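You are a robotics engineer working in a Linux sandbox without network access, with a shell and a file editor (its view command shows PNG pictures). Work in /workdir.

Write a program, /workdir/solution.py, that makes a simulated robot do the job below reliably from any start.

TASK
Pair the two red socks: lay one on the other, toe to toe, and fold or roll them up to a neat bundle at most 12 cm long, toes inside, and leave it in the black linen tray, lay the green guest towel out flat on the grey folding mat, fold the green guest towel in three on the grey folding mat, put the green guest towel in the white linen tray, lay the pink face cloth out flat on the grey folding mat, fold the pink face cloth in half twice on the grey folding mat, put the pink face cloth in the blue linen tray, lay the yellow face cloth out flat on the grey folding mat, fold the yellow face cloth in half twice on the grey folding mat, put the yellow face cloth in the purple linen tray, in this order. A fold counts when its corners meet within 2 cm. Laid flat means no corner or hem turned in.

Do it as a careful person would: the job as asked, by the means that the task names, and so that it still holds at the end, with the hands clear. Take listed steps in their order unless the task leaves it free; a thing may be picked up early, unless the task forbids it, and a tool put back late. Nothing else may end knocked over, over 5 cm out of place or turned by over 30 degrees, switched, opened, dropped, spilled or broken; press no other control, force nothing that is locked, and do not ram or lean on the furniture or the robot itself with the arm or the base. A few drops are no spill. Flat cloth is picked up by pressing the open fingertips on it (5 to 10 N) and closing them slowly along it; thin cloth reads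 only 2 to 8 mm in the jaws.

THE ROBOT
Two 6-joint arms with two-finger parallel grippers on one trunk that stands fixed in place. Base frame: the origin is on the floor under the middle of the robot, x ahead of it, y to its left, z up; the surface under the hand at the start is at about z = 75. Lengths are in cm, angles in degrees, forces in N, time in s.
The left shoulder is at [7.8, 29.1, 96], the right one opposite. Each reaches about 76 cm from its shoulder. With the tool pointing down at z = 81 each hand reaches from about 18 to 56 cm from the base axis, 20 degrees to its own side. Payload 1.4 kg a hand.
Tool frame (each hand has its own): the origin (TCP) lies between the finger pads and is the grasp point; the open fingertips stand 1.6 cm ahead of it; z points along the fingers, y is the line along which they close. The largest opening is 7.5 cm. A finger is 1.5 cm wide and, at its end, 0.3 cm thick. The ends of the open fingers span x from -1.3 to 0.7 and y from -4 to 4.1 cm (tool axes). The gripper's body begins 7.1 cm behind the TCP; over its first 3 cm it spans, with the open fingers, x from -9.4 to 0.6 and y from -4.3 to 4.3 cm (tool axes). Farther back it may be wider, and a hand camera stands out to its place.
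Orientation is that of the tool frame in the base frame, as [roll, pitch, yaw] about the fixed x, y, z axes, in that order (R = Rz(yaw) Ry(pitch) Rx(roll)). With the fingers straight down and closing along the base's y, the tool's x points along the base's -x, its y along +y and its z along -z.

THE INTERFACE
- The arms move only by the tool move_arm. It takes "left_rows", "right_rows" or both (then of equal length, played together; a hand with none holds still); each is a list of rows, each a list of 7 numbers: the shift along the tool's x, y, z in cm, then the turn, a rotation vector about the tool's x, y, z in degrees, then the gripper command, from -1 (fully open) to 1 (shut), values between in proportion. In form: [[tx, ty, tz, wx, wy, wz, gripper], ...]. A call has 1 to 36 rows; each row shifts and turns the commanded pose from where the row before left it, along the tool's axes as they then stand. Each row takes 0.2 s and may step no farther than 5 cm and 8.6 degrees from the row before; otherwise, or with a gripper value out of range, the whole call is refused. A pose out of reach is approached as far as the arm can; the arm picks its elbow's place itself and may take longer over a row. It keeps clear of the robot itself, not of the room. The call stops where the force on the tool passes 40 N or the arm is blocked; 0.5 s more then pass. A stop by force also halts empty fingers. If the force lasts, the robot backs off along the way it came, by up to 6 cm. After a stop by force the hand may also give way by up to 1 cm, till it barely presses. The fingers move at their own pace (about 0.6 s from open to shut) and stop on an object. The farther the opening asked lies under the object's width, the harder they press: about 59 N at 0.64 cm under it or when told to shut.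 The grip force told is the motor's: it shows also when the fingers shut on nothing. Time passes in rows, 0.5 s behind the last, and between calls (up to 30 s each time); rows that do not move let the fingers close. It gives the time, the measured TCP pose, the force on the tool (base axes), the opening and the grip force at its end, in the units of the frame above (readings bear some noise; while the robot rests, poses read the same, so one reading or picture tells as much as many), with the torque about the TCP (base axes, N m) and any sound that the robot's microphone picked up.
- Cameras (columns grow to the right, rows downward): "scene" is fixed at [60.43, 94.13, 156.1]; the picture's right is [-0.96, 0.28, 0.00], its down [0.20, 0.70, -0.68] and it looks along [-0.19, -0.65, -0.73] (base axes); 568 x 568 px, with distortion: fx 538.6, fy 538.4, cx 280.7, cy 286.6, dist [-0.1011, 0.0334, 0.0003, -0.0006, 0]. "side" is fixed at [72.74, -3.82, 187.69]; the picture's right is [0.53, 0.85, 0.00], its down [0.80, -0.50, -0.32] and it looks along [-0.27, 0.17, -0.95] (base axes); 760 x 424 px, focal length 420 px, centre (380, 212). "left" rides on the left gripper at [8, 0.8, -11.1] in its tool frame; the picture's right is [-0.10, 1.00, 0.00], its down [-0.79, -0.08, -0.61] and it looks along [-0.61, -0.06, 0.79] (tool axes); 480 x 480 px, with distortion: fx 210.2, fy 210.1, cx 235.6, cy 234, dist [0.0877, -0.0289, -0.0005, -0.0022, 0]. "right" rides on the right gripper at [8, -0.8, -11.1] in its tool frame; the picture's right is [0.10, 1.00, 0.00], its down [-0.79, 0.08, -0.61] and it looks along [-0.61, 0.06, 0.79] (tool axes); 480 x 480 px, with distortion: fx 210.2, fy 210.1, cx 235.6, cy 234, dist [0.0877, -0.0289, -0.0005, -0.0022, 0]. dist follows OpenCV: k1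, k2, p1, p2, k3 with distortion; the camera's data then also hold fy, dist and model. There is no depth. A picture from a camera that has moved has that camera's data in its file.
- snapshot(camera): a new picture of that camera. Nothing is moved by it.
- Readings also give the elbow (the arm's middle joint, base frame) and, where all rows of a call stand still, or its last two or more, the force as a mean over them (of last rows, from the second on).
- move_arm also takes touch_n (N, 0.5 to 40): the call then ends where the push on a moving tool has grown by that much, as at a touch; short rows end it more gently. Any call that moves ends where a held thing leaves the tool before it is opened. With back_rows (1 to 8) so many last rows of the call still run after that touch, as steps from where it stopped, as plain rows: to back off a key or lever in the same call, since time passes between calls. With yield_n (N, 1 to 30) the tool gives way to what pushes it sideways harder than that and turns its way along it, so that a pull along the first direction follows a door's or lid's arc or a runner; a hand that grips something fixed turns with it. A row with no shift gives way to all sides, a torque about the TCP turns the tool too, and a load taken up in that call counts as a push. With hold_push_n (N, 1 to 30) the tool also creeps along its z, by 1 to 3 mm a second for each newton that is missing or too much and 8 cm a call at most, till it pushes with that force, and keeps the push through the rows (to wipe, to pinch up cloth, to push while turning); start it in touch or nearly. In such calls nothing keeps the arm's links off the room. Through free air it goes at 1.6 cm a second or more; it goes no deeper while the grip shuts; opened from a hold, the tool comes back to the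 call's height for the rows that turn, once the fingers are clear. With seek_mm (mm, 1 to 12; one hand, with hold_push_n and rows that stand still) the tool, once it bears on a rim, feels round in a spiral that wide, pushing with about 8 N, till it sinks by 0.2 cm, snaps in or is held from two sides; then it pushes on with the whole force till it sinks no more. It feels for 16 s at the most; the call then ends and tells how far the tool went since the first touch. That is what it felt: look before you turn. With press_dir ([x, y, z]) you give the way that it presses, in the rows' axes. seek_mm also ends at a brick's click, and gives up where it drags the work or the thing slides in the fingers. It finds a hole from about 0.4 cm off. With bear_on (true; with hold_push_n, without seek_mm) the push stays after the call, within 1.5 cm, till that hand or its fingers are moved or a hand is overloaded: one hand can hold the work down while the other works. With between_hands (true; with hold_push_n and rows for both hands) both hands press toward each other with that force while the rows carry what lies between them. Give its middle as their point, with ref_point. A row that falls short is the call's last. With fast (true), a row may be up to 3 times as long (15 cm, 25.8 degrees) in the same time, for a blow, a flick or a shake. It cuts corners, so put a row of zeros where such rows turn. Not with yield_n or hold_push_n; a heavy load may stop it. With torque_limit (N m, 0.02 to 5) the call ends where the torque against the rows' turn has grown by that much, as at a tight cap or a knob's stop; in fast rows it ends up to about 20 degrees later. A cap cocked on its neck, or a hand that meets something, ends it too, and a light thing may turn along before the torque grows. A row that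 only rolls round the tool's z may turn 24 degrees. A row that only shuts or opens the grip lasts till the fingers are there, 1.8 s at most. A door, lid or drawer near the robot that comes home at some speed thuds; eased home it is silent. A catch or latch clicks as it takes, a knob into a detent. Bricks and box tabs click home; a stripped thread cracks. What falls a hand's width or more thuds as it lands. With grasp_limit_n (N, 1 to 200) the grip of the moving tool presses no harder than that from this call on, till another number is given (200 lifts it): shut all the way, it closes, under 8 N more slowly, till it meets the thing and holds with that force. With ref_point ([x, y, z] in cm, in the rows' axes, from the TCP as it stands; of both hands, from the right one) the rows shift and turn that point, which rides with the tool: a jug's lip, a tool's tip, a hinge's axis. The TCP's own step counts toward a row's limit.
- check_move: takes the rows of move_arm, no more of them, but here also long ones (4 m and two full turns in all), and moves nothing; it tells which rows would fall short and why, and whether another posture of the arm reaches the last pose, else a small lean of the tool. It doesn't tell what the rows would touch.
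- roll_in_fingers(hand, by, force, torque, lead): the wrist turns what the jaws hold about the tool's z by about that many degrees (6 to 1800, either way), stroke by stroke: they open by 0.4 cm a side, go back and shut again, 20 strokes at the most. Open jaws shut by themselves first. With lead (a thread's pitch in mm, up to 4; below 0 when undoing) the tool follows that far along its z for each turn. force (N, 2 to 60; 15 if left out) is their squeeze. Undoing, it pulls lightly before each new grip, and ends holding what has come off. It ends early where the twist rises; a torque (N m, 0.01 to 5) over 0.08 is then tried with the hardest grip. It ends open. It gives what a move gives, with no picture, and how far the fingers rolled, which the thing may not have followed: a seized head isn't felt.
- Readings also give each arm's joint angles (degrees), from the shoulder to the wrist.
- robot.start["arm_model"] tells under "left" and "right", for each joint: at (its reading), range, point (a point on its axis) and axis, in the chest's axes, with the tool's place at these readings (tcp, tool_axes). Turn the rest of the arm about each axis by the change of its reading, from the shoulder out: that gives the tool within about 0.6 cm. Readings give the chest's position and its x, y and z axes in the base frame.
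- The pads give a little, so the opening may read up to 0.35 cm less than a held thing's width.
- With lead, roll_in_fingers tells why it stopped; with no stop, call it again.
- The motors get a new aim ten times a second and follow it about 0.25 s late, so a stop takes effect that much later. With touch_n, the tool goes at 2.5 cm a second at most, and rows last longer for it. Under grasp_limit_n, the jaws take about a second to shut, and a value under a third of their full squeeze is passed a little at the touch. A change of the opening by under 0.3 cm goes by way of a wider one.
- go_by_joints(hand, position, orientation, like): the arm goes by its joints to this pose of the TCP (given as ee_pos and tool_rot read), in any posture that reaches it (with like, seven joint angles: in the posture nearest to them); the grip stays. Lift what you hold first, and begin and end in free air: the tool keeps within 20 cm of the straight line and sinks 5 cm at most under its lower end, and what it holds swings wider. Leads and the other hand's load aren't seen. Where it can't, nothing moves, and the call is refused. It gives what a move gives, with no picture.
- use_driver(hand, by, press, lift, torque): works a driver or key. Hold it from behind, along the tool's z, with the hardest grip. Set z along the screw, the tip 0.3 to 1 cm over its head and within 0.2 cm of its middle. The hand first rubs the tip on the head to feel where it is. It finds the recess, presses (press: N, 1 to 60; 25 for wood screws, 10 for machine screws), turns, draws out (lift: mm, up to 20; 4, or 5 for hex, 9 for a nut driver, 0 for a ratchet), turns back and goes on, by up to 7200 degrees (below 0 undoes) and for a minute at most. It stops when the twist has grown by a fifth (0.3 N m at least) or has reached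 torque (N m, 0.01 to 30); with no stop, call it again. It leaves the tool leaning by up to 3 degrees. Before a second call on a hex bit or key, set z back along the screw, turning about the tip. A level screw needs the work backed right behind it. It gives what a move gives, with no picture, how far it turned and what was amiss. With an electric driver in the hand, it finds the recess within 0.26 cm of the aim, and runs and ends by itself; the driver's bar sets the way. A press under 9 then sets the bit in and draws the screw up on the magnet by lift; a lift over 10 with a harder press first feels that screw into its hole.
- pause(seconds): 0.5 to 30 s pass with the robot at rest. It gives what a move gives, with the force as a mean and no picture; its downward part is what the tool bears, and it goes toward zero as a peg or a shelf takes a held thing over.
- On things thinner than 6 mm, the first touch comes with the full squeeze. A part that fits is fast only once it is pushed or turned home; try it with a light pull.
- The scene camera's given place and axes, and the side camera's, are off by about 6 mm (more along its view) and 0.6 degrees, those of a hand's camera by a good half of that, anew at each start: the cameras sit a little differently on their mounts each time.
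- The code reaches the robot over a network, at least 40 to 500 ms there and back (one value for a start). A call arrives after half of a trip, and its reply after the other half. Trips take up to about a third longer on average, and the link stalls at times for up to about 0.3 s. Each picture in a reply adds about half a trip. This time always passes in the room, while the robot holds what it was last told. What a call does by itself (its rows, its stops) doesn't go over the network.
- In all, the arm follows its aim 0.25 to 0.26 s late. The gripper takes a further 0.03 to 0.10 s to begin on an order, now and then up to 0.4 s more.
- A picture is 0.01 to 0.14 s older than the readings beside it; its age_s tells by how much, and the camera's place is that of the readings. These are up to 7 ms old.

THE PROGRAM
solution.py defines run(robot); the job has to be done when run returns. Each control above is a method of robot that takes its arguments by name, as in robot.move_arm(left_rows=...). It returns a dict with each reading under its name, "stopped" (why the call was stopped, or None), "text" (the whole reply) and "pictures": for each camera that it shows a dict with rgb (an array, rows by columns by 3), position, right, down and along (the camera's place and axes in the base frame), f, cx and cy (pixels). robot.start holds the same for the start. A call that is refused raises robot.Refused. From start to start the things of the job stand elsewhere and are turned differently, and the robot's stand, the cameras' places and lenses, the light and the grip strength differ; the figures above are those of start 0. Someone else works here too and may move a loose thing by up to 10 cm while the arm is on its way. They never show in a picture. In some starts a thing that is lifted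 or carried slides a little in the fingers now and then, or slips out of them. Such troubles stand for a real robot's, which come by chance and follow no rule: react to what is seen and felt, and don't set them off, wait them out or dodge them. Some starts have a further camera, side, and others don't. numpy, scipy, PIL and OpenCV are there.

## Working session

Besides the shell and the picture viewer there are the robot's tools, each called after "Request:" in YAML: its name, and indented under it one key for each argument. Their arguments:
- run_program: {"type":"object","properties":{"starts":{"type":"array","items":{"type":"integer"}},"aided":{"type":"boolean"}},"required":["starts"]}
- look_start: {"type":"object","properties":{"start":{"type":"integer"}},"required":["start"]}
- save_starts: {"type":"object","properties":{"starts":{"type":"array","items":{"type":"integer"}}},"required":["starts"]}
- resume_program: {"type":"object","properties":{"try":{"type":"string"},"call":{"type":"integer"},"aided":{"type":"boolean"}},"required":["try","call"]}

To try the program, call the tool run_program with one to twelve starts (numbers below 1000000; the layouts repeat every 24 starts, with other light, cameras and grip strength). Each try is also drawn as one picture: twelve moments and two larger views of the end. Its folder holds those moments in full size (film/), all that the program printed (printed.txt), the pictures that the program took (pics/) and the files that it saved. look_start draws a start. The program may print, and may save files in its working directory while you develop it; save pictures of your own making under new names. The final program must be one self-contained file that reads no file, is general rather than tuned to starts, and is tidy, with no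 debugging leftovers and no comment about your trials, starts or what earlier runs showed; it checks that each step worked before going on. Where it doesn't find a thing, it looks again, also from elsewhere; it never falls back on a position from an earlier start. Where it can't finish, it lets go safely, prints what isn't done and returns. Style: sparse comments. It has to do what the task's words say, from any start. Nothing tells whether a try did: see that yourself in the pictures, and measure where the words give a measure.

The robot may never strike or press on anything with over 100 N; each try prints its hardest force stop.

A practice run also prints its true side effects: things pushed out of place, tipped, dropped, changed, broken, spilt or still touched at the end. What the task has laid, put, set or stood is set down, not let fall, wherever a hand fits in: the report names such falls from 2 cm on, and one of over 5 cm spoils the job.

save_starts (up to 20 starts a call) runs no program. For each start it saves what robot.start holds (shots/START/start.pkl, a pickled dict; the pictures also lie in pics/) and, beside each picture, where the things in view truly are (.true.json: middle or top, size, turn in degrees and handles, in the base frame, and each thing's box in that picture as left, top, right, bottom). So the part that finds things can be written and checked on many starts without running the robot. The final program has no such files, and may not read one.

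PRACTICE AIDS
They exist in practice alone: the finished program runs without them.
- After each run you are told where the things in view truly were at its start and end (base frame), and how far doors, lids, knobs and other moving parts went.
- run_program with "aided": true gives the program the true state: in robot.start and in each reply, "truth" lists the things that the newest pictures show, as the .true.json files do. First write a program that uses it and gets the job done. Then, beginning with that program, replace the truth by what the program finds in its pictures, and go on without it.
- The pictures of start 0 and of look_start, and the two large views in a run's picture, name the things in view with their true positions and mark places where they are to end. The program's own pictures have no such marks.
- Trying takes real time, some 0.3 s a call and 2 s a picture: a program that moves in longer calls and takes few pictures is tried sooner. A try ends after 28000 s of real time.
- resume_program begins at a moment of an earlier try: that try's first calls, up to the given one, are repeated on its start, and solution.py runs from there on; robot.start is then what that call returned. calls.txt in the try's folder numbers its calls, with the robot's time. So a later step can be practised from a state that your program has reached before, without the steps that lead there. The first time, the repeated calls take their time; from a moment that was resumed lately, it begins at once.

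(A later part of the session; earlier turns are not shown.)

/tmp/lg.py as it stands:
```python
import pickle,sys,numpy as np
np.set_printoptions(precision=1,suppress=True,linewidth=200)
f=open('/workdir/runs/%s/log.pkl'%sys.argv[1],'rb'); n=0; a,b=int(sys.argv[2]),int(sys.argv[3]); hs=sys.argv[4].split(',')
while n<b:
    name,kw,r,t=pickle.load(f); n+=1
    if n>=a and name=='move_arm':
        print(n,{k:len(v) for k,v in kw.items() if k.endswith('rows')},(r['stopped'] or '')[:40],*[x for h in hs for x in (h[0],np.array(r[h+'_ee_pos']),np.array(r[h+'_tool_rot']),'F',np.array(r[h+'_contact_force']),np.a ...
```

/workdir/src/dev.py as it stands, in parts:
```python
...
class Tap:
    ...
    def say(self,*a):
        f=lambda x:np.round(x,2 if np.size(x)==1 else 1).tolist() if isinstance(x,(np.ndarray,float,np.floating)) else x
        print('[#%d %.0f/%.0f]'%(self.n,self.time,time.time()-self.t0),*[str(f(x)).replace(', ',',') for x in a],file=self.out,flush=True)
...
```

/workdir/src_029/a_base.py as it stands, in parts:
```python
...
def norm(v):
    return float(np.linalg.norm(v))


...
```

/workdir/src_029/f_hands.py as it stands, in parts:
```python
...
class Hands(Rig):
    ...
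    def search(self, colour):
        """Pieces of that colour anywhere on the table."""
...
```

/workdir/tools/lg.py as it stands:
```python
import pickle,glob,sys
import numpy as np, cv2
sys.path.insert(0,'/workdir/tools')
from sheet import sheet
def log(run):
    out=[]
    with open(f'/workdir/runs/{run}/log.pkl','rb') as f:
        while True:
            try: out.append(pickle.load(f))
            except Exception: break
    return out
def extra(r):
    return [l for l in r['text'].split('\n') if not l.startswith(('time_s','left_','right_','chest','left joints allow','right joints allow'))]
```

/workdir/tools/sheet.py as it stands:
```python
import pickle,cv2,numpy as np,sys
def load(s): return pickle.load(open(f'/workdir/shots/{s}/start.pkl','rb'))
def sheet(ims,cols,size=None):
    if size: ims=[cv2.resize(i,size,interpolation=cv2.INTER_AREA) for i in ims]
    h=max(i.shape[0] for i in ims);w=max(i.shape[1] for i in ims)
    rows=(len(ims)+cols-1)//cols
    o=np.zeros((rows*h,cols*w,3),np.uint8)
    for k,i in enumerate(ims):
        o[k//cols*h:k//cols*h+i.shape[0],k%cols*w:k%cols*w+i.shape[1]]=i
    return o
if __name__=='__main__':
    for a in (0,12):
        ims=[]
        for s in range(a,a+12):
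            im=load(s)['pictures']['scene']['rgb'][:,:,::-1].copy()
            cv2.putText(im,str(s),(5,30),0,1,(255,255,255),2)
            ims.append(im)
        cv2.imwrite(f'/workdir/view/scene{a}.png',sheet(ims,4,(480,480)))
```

```bash
cd /workdir; grep -n "would meet" runs/030_start100/say.txt | head -5; grep -n -B12 -m1 "would meet" runs/030_start100/say.txt | cut -c1-260; cat /tmp/top.py; cat tools/feas4.py | head -50
```

```text
374:[#580 1285/3793]    ! right hand out of reach: row 5 (row 5: the arm would meet the other arm; short by 3.6 cm and 1.0 degrees)
375:[#581 1286/3795]    ! right hand out of reach: row 1 (row 1: the arm would meet the other arm; short by 4.9 cm and 1.0 degrees)
376:[#582 1287/3798]    ! right hand out of reach: row 1 (row 1: the arm would meet the other arm; short by 5.0 cm and 1.0 degrees)
377:[#583 1288/3800]    ! right hand out of reach: row 1 (row 1: the arm would meet the other arm; short by 4.8 cm and 1.0 degrees)
378:[#585 1289/3803]    ! right hand out of reach: row 1 (row 1: the arm would meet the other arm; short by 3.3 cm and 1.0 degrees)
362-[#558 1232/3677] placed -2.18 -0.26 3.57
363-[#560 1235/3681] UPSET the pink face cloth isn't in its tray
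364-[#566 1246/3693]    cand [(0.17,7.6),(0.27,14.8),(0.92,12.0),(0.75,0.8),(0.37,0.3)]
365-[#566 1246/3694] hold left [20.5,38.4] 113.31 0.0
366-[#568 1249/3699] close left [0.3,-0.5] 0.009999999776482582 yaw/lean 23.31 14.55
367-[#569 1251/3707] down [19.4,39.2,76.3] [3.6,2.0,19.4]
368-[#570 1254/3722] shut [20.1,37.9,76.7] [-0.5,1.4,6.0] 2.5 6.2
369-[#574 1269/3766] NOTE flat None [11.9,16.5,11.0,14.3] misfit 3.52 off 13.48 err None 0.23 80.2 [[22.3,-14.8,76.5],[30.4,-12.3,75.6],[29.6,-11.3,75.9],[28.9,-12.7,77.1]]
370-[#574 1269/3766]    cand [(0.83,4.7),(0.89,13.1),(0.43,0.4),(0.11,1.9),(0.74,0.6)]
371-[#574 1269/3767] hold left [26.0,-18.6] 196.28 -71.28 right [38.2,-19.6] 349.21 -124.21
372-[#578 1283/3787] close left [-0.6,-0.9] 0.05000000074505806 yaw/lean -73.72 21.2
373-[#579 1283/3789] close right [-2.7,2.4] 0.019999999552965164 yaw/lean 79.21 8.06
374:[#580 1285/3793]    ! right hand out of reach: row 5 (row 5: the arm would meet the other arm; short by 3.6 cm and 1.0 degrees)
def top_corner(view, colour, quad, k, z, LEVEL=0.5, THR=0.62, LEN=45):
    """Where the top layer ends at corner k, by the shadows under its hems; and how rumpled it lies there."""
    axes, cell, margin = np.array([unit(quad[(k + s) % 4] - quad[k]) for s in (1, -1)]), 0.1, 12
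    grid = quad[k] + cell * (np.indices((115, 115)).transpose(1, 2, 0) - margin) @ axes
    uv = view.project(raised(grid, z))
    shade = sample(np.log(view.rgb.sum(2, dtype=np.float32) + 12), uv)
    off = likeness(sample(view.ch, uv), colour) < 0.2
    runs, lines = [], 0
    for axis in (0, 1):
        dark = ndimage.gaussian_filter(shade, np.roll((1.5, 2.5), axis), order=np.roll((2, 0), axis))
        noise = np.median(np.abs(dark[~off])) * 1.5
        edge = np.maximum(np.clip(dark / (LEVEL*0.01+3*noise) , 0, 1), off).astype(np.float32)
        edge = ndimage.maximum_filter1d(edge, 3, axis)
        lines = np.maximum(lines, edge)
        best = 0
        for slope in np.arange(-0.3, 0.31, 0.05):
            ray = cv2.line(np.zeros((2 * LEN + 1,) * 2, np.float32), (LEN, LEN), (2 * LEN, LEN + round(slope * LEN)), 1.0)
            best = np.maximum(best, cv2.filter2D(edge, -1, (ray.T if axis else ray) / ray.sum()))
        runs.append(best)
    score = np.minimum(*runs)[:62, :62]
    depth = np.indices(score.shape).sum(0)
    i, j = np.unravel_index(np.argmax((score > THR) * (depth + 25 * score)), score.shape)
    ripple = float((lines[i + 8:i + 45, j + 8:j + 45] > 0.9).mean())
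    return grid[i, j], ripple, (shade, lines, i, j)
import pickle,sys,json,numpy as np
G={}; exec(''.join(open(f'/workdir/src/{n}.py').read()+'\n' for n in 'a_base b_view c_world d_rig e_see f_hands g_cloth h_fold i_socks j_job'.split()),G); globals().update(G)
TN={'black':'linen sock','white':'linen towel','blue':'linen pink','purple':'linen yellow'}
P={}
class R:
    start=pickle.load(open('/workdir/shots/0/start.pkl','rb'))
    def vary(self,n,*a): return P.get(n,a[0])
    def __getattr__(s,n): return lambda *a,**k: None
def setup(no):
    f=Valet(R()); T={}
    for c in ('scene','left','right','side'):
        try: d=json.load(open(f'/workdir/shots/{no}/pics/000_{c}.true.json'))
        except Exception: continue
        for t in next(v for v in d.values() if isinstance(v,list)): T.setdefault(t['name'],t)
    f.world.x[:2]=T['grey folding mat']['top'][:2]
    for c,n in TN.items():
        f.trays[c].centre=np.array(T[n]['top'][:2]); f.trays[c].yaw=T[n]['yaw']+90
    return f,T
def lean(g): return round(math.degrees(math.acos(min(1,-g.axes[2,2]))))
if __name__=='__main__':
  for no in (17,2,3,21,4,8,1,13,0,12,5,19):
    f,T=setup(no); b=f.berth(20.5,24.5); q=rectangle(b[:2]+(10.5,0),0,(24.5,24.5))
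    k=side_facing(q,vec(1,0)); c1,g1,cr=f.plan_fold(q,k,np.roll(q,-k,0)[:1:-1])
    x0=q[:,0].min(); h=rectangle(vec(x0+6.2,b[1]),0,(12.4,24.5)); c2,g2,sp=f.plan_narrow_fold(h,vec(0,-1),cr)
    qq=rectangle(vec(x0+6.2,b[1]+6.1),0,(12.4,12.4)); corner=qq[corner_facing(qq,vec(-1,1))]
    out=[]
    for t in ('blue','purple'):
        c,g,way,hang=f.plan_stow(qq,[(corner,unit(corner-qq.mean(0)),5.0)],4,f.trays[t])
        out+=['%s %.1f'%(t,c)]+([(hh,lean(x),round(x.out),round(x.spot.turn)) for hh,x in g.items()] if g else [])
    print(no,f.world.x[1],'berth',np.round(b[:2]-f.world.x[:2],1),'f1 %.1f f2 %.1f'%(c1,c2),list(g2),*out)
```

```bash
cd /workdir; python3 - <<'P'
import json,glob,numpy as np
np.set_printoptions(precision=1,suppress=True,linewidth=200)
for d in sorted(glob.glob('runs/030_*')):
    rs=[json.loads(l) for l in open(d+'/res.jsonl')]
    prev=None
    for r in rs:
        if r['what'] in('sockfold','sockstowed') and r['length']<15 and r.get('F'):
            F=np.array(r['F']).reshape(-1,3); T=np.array(r['T'])
            P=np.r_[F,T.reshape(-1,3)][:,:2]
            cuff=T[:,2:4,:2].mean((0,1)); ax=cuff-P.mean(0); ax/=np.linalg.norm(ax)
            print(d[-8:],r['what'],'len %.1f'%r['length'],'true along %.1f across %.1f diam %.1f'%(np.ptp(P@ax),np.ptp(P@[-ax[1],ax[0]]),np.linalg.norm(P[:,None]-P,axis=-1).max()),'own along',(T[0,:,:2]-cuff)@ax,'z',T[0,:,2]-75.3,{k:v for k,v in r['V'].items() if k in('cover','short','squeeze','heeldip')})
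P
python3 /tmp/lg.py 030_start100 574 586 left,right
```

```text
start100 sockfold len 10.1 true along 9.1 across 8.5 diam 10.9 own along [-1.3 -1.1 -0.3  0.3  0.6] z [1.3 4.1 0.3 0.6 2.1] {'short': 2.3, 'heeldip': 18.0, 'cover': 0.8}
start100 sockstowed len 13.1 true along 10.1 across 9.5 diam 12.5 own along [-3.2 -5.   0.6  3.5 -4.8] z [1.  3.2 0.2 0.2 0.2] {'short': 2.3, 'heeldip': 18.0, 'cover': 0.8, 'squeeze': 4.0}
start101 sockfold len 9.0 true along 8.3 across 7.2 diam 10.3 own along [-2.9 -1.2  0.3 -0.2 -1.5] z [1.6 4.3 0.4 0.5 3.1] {'short': 2.3, 'heeldip': 18.0, 'cover': 2.0}
start101 sockstowed len 12.1 true along 10.8 across 9.5 diam 10.8 own along [-0.4  3.1  1.  -2.1 -0.8] z [1.4 2.7 0.3 0.5 2.2] {'short': 2.3, 'heeldip': 18.0, 'cover': 2.0, 'squeeze': 4.0}
start104 sockfold len 9.6 true along 8.3 across 8.6 diam 10.7 own along [-2.7  0.2  0.4 -0.3  0. ] z [1.6 3.  0.3 0.5 2.5] {'short': 2.3, 'heeldip': 12.0, 'cover': 0.8}
start104 sockstowed len 12.8 true along 10.2 across 11.2 diam 12.3 own along [-1.4 -2.4  1.9 -0.8 -4.7] z [1.5 1.5 0.3 0.2 0.2] {'short': 2.3, 'heeldip': 12.0, 'cover': 0.8, 'squeeze': 4.0}
start108 sockfold len 9.7 true along 9.5 across 7.6 diam 10.3 own along [-5.3 -1.1 -0.   0.1 -0.3] z [1.3 3.  0.4 0.2 2.6] {'short': 3.3, 'heeldip': 18.0, 'cover': 0.8}
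start108 sockstowed len 14.0 true along 12.5 across 8.5 diam 12.6 own along [-1.5 -8.3  2.6  1.  -5.6] z [3.1 1.6 0.3 0.7 1.3] {'short': 3.3, 'heeldip': 18.0, 'cover': 0.8, 'squeeze': 4.0}
start109 sockfold len 14.6 true along 10.8 across 13.0 diam 16.4 own along [ 0.8 -6.8  1.1  3.8 -3.4] z [0.7 1.2 0.2 0.3 0.5] {'short': 2.3, 'heeldip': 18.0, 'cover': 0.8}
start109 sockfold len 12.3 true along 12.4 across 12.9 diam 13.3 own along [-6.3 -7.9  1.9  3.5 -1.7] z [0.3 0.4 0.8 0.5 1.5] {'short': 2.3, 'heeldip': 18.0, 'cover': 0.8}
start113 sockfold len 9.6 true along 9.2 across 9.9 diam 10.9 own along [-1.9 -2.3 -0.9  1.   0.9] z [1.4 4.2 0.2 0.4 2.1] {'short': 2.3, 'heeldip': 18.0, 'cover': 0.8}
start113 sockstowed len 12.7 true along 14.3 across 8.6 diam 14.4 own along [-2.  -6.4  1.8  4.1 -3.3] z [1.1 5.3 0.3 0.2 0.7] {'short': 2.3, 'heeldip': 18.0, 'cover': 0.8, 'squeeze': 4.0}
start115 sockfold len 9.2 true along 8.9 across 8.8 diam 10.8 own along [-4.5 -2.3 -0.2  0.1 -0.1] z [1.6 3.7 0.4 0.3 2.8] {'short': 3.3, 'heeldip': 18.0, 'cover': 2.0}
start115 sockstowed len 11.9 true along 9.0 across 11.9 diam 11.9 own along [-0.1  1.2  1.9 -0.7 -4. ] z [2.  2.2 0.2 0.2 0.7] {'short': 3.3, 'heeldip': 18.0, 'cover': 2.0, 'squeeze': 4.0}
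start118 sockfold len 10.2 true along 9.4 across 10.7 diam 11.4 own along [ 0.1  0.8 -1.5  0.8  0.1] z [1.  2.1 0.5 0.7 2. ] {'short': 3.3, 'heeldip': 12.0, 'cover': 0.8}
start118 sockstowed len 11.5 true along 10.2 across 10.8 diam 11.5 own along [ 0.7  1.  -1.4  0.9  0.1] z [1.1 1.3 0.7 0.6 2.1] {'short': 3.3, 'heeldip': 12.0, 'cover': 0.8, 'squeeze': 4.0}
_start96 sockfold len 10.1 true along 11.3 across 10.3 diam 11.7 own along [-4.2  2.6  1.4 -1.9 -0.5] z [1.2 3.3 0.2 0.3 2.5] {'short': 3.3, 'heeldip': 18.0, 'cover': 0.8}
_start96 sockstowed len 14.5 true along 15.1 across 7.1 diam 15.6 own along [ -4.1 -14.5   0.6  -0.6 -12.1] z [0.3 2.4 0.9 1.2 0.6] {'short': 3.3, 'heeldip': 18.0, 'cover': 0.8, 'squeeze': 4.0}
_start97 sockfold len 9.8 true along 8.9 across 8.5 diam 10.7 own along [-4.1 -1.5  0.4  0.2 -0.1] z [1.4 2.5 0.3 0.6 3.1] {'short': 3.3, 'heeldip': 12.0, 'cover': 0.8}
_start98 sockfold len 8.8 true along 8.7 across 7.8 diam 10.3 own along [-3.6 -2.3 -0.  -0.1 -1.7] z [1.4 4.7 0.3 0.7 2.4] {'short': 2.3, 'heeldip': 12.0, 'cover': 2.0}
_start98 sockstowed len 10.7 true along 7.1 across 9.8 diam 11.1 own along [ 0.4 -3.4 -2.5  2.5  2.2] z [1.9 3.8 0.2 0.2 1.7] {'short': 2.3, 'heeldip': 12.0, 'cover': 2.0, 'squeeze': 6.0}
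_start99 sockfold len 9.3 true along 8.5 across 8.0 diam 10.6 own along [-3.   0.5  0.6 -0.4 -0. ] z [1.5 2.9 0.3 0.4 2.7] {'short': 2.3, 'heeldip': 12.0, 'cover': 0.8}
_start99 sockstowed len 11.8 true along 8.4 across 10.1 diam 11.2 own along [-2.3  1.7  2.6 -2.2 -4.5] z [1.6 2.4 0.3 0.2 0.5] {'short': 2.3, 'heeldip': 12.0, 'cover': 0.8, 'squeeze': 6.0}
575 {'right_rows': 15}  l [20.2 48.6 96.7] [-179.8    2.  -120.6] F [ 0.1  0.7 -0.5] [-53.8  -0.4   0.  107.7  70.7  90.    5.6] r [ 18.8 -48.6  97.4] [178.8   0.2 127.9] F [0.3 0.  0.1] [-55.7  -0.7   0.  106.7  73.9  88.8  -3.5]
576 {'left_rows': 23}  l [ 24.4 -19.5  82.2] [-175.    23.3  112.4] F [-0.6 -1.1  0. ] [68.  52.3  0.  65.8 38.6 85.1  0.3] r [ 18.8 -48.5  97.4] [178.8   0.2 127.9] F [-0.4 -0.6  0. ] [-55.7  -0.7   0.  106.7  73.9  88.8  -3.5]
577 {'right_rows': 20}  l [ 24.4 -19.4  82.2] [-175.    23.3  112.4] F [ 0.3 -0.4 -0.1] [68.  52.3  0.  65.8 38.6 85.2  0.3] r [ 41.  -20.3  81.5] [176.    8.8 -98.6] F [-0.9 -0.6  0.8] [ 17.3  32.3   0.  100.9  46.5  80.3 -64.4]
580 {'right_rows': 8}  l [ 24.4 -19.5  82.2] [-175.    23.3  112.3] F [0.8 0.5 0.2] [68.  52.3  0.  65.8 38.6 85.2  0.3] r [ 36.4 -20.1  95.4] [ 179.     8.5 -100.9] F [ 0.7 -0.2 -0.3] [ 20.7  12.3   0.   95.8  68.4  82.2 -58.3]
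581 {'right_rows': 3}  l [ 24.4 -19.5  82.2] [-175.    23.3  112.3] F [0.9 0.4 0. ] [68.  52.3  0.  65.8 38.6 85.2  0.3] r [ 36.4 -20.1  95.5] [ 179.     8.5 -100.9] F [ 1.  -0.8 -0.3] [ 20.6  12.2   0.   95.8  68.4  82.2 -58.3]
582 {'right_rows': 2}  l [ 24.4 -19.5  82.2] [-175.    23.3  112.3] F [ 0.  -0.6  0.5] [68.  52.3  0.  65.8 38.6 85.2  0.3] r [ 36.4 -20.1  95.5] [ 179.     8.5 -100.9] F [1.4 0.2 0.1] [ 20.6  12.2   0.   95.8  68.4  82.2 -58.3]
583 {'right_rows': 1}  l [ 24.4 -19.5  82.2] [-175.    23.3  112.3] F [ 0.2 -0.7  0.5] [68.  52.3  0.  65.8 38.6 85.2  0.3] r [ 36.4 -20.1  95.5] [ 179.     8.5 -100.9] F [ 0.6 -0.1 -0.4] [ 20.6  12.2   0.   95.8  68.4  82.2 -58.3]
585 {'right_rows': 5}  l [ 24.4 -19.5  82.2] [-175.    23.3  112.3] F [ 0.2  0.5 -0.5] [68.  52.3  0.  65.8 38.6 85.2  0.3] r [ 36.4 -20.1  95.5] [ 179.     8.5 -100.9] F [0.7 1.  0.7] [ 20.6  12.2   0.   95.8  68.4  82.2 -58.3]
586 {'right_rows': 4}  l [ 24.4 -19.5  82.2] [-175.    23.3  112.3] F [ 0.7 -0.4  0.1] [68.  52.3  0.  65.8 38.6 85.2  0.3] r [ 36.4 -20.1  95.5] [ 179.     8.5 -100.9] F [ 0.4  0.1 -0.9] [ 20.6  12.2   0.   95.8  68.4  82.2 -58.3]
```

```bash
cd /workdir; cat > /tmp/cross.py <<'P'
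import re,glob,numpy as np,sys
def seg(p,a,b):
    t=np.clip((p-a)@(b-a)/((b-a)@(b-a)),0,1); return np.linalg.norm(p-a-t*(b-a))
rows=[]
for d in sorted(glob.glob('runs/%s_*'%sys.argv[1])):
    L=open(d+'/say.txt').read().split('\n')
    idx=[i for i,l in enumerate(L) if ' hold ' in l or 'PLAN' in l]+[len(L)]
    for i,j in zip(idx,idx[1:]):
        m=re.search(r'#(\d+).*hold left \[(.*?)\].*right \[(.*?)\]',L[i])
        tr=[re.sub(r'.*! ','',l)[:70] for l in L[i:j] if '   !' in l and re.search('other arm|leant|blocked|force',l)]
        if m:
            a,b=(np.array(eval(m.group(k))) for k in (2,3))
            rows.append((min(seg(a,np.array([6,-30.]),b),seg(b,np.array([6,30.]),a)),np.linalg.norm(a-b),d[-8:],m.group(1),a,b,len(tr),tr[:1]))
        elif tr: print('other',d[-8:],L[i][:80],len(tr),tr[:2])
rows.sort(key=lambda r:r[0]); print(len(rows))
for r in rows:
    if r[0]<13 or r[6]: print('%.1f %.1f'%r[:2],*r[2:])
P
python3 /tmp/cross.py 030
```

```text
other start100 [#632 1325/3907] hold right [34.5,-16.0] 103.76 0.0 16 ['right hand out of reach: row 1 (row 1: the arm would meet the other ar', 'right hand out of reach: row 1 (row 1: the arm would meet the other ar']
other start100 [#651 1340/3949] hold right [35.9,-17.6] 356.85 0.0 16 ['right hand out of reach: row 1 (row 1: the arm would meet the other ar', 'right hand out of reach: row 1 (row 1: the arm would meet the other ar']
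other start100 [#670 1354/3992] hold right [32.3,-22.2] 283.36 0.0 4 ['right hand out of reach: row 1 (row 1: the arm would meet the other ar', 'right hand out of reach: row 1 (row 1: the arm would meet the other ar']
other start108 [#246 574/2044] PLAN third 3.78 ['left','right'] [0.0,1.0] {'short': 0.3} 4 ['right hand out of reach: row 18 (row 18: the arm would meet the other ', 'right hand out of reach: row 1 (row 1: the arm would meet the other ar']
other start113 [#95 213/977] PLAN part 4.18 ['left','right'] [0.0,1.0] {'short': 0.8} 1 ['stopped in row 4 (right hand): the force on the tool passed its limit ']
243
1.0 19.6 _start99 79 [ 26.7 -28.8] [ 46.3 -29.7] 0 []
1.1 14.6 _start99 490 [ 29.1 -27.2] [ 43.7 -27.3] 0 []
4.7 12.2 start100 574 [ 26.  -18.6] [ 38.2 -19.6] 12 ['right hand out of reach: row 5 (row 5: the arm would meet the other ar']
5.0 9.1 start118 287 [34.8  9.4] [25.7  9.8] 4 ['right hand out of reach: row 15 (row 15: the arm would meet the other ']
5.0 19.2 start104 387 [ 28.3 -18.4] [ 47.5 -18.1] 0 []
5.4 8.4 _start99 559 [26.8 -8.7] [35.2 -9.4] 2 ['the right forearm leant on something,up to 13 N']
5.5 8.2 _start99 124 [26.8 -5.8] [35.  -6.2] 7 ['right hand out of reach: row 11 (row 11: the arm would meet the other ']
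6.0 19.7 start113 456 [ 25.8 -21.5] [ 45.2 -25.2] 0 []
6.1 10.8 _start99 572 [ 29.5 -16.6] [ 39.8 -19.9] 0 []
7.1 8.6 start104 270 [28.4  1.5] [36.9 -0.1] 7 ['right hand out of reach: row 1 (row 1: the arm would meet the other ar']
7.3 9.9 start104 111 [28.3  4.6] [38.2  4.5] 0 []
7.8 9.8 start115 339 [34. 35.] [29.4 26.3] 0 []
7.9 7.9 start118 309 [29.7 18.5] [26.1 11.5] 0 []
8.1 8.1 _start96 590 [40.8 -4.7] [ 35.3 -10.6] 4 ['the right forearm leant on something,up to 6 N']
8.4 8.4 start113 345 [ 27.2 -20.2] [ 27.7 -28.6] 0 []
8.5 8.5 start115 315 [27.5 17.1] [26.2  8.7] 0 []
8.5 8.5 start115 591 [26.5 19.8] [27.1 11.3] 0 []
8.6 8.6 _start99 358 [34.1 -2.5] [ 36.1 -10.9] 0 []
9.0 9.0 start115 474 [26.4 20.1] [28.  11.2] 0 []
10.1 10.8 _start96 586 [44.6 -5.4] [ 34.9 -10.2] 0 []
10.2 10.2 start100 594 [ 34.3 -15.1] [ 25.4 -20.1] 16 ['left hand out of reach: row 1 (row 1: the arm would meet the other arm']
10.2 20.5 start113 369 [ 29.3 -20.4] [ 46.8 -31.1] 0 []
10.2 10.2 start115 417 [27.4 11.9] [33.8  3.9] 0 []
10.5 11.0 start100 613 [ 36.7 -17.4] [ 26.1 -20.3] 16 ['left hand out of reach: row 1 (row 1: the arm would meet the other arm']
10.5 19.8 start109 487 [46.6 12.6] [27.   9.6] 0 []
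10.7 10.7 start113 356 [ 34.3 -26.3] [ 27.1 -34.2] 0 []
11.0 14.0 start118 217 [ 37.4 -19.2] [ 45.9 -30.3] 0 []
11.2 19.5 start104 126 [28.8 -5.6] [48.1 -8.2] 0 []
11.3 12.0 _start99 584 [28.4 -8.6] [ 36.4 -17.5] 0 []
11.3 11.3 _start96 485 [ 27.4 -20.8] [ 25.9 -32. ] 0 []
11.8 11.8 start109 474 [32.2 -0.9] [ 31.5 -12.7] 0 []
11.8 22.4 start108 394 [26.4 -3.9] [48.8 -4.2] 0 []
12.0 12.0 start115 326 [28.8 11.2] [37.8  3.3] 0 []
12.2 19.9 start115 520 [46.5 -4.1] [26.6 -3.3] 0 []
12.4 12.4 start115 406 [23.6 18.8] [34.3 12.5] 0 []
12.4 12.4 _start99 478 [ 34.6 -10.9] [ 25.  -18.8] 0 []
12.7 12.8 start104 293 [36.6  2.6] [26.8 -5.7] 0 []
13.9 21.4 _start98 197 [ 26.6 -17.1] [ 42.2 -31.7] 1 ['stopped in row 3 (right hand): the force on the tool passed its limit ']
16.3 16.3 start115 253 [55.3  0.6] [ 55.6 -15.7] 1 ['stopped in row 11 (left hand): the arm was blocked; the commanded pose']
36.5 36.7 _start98 473 [34.3  1.6] [ 31. -35.] 1 ['stopped in row 3 (right hand): the force on the tool passed its limit ']
```

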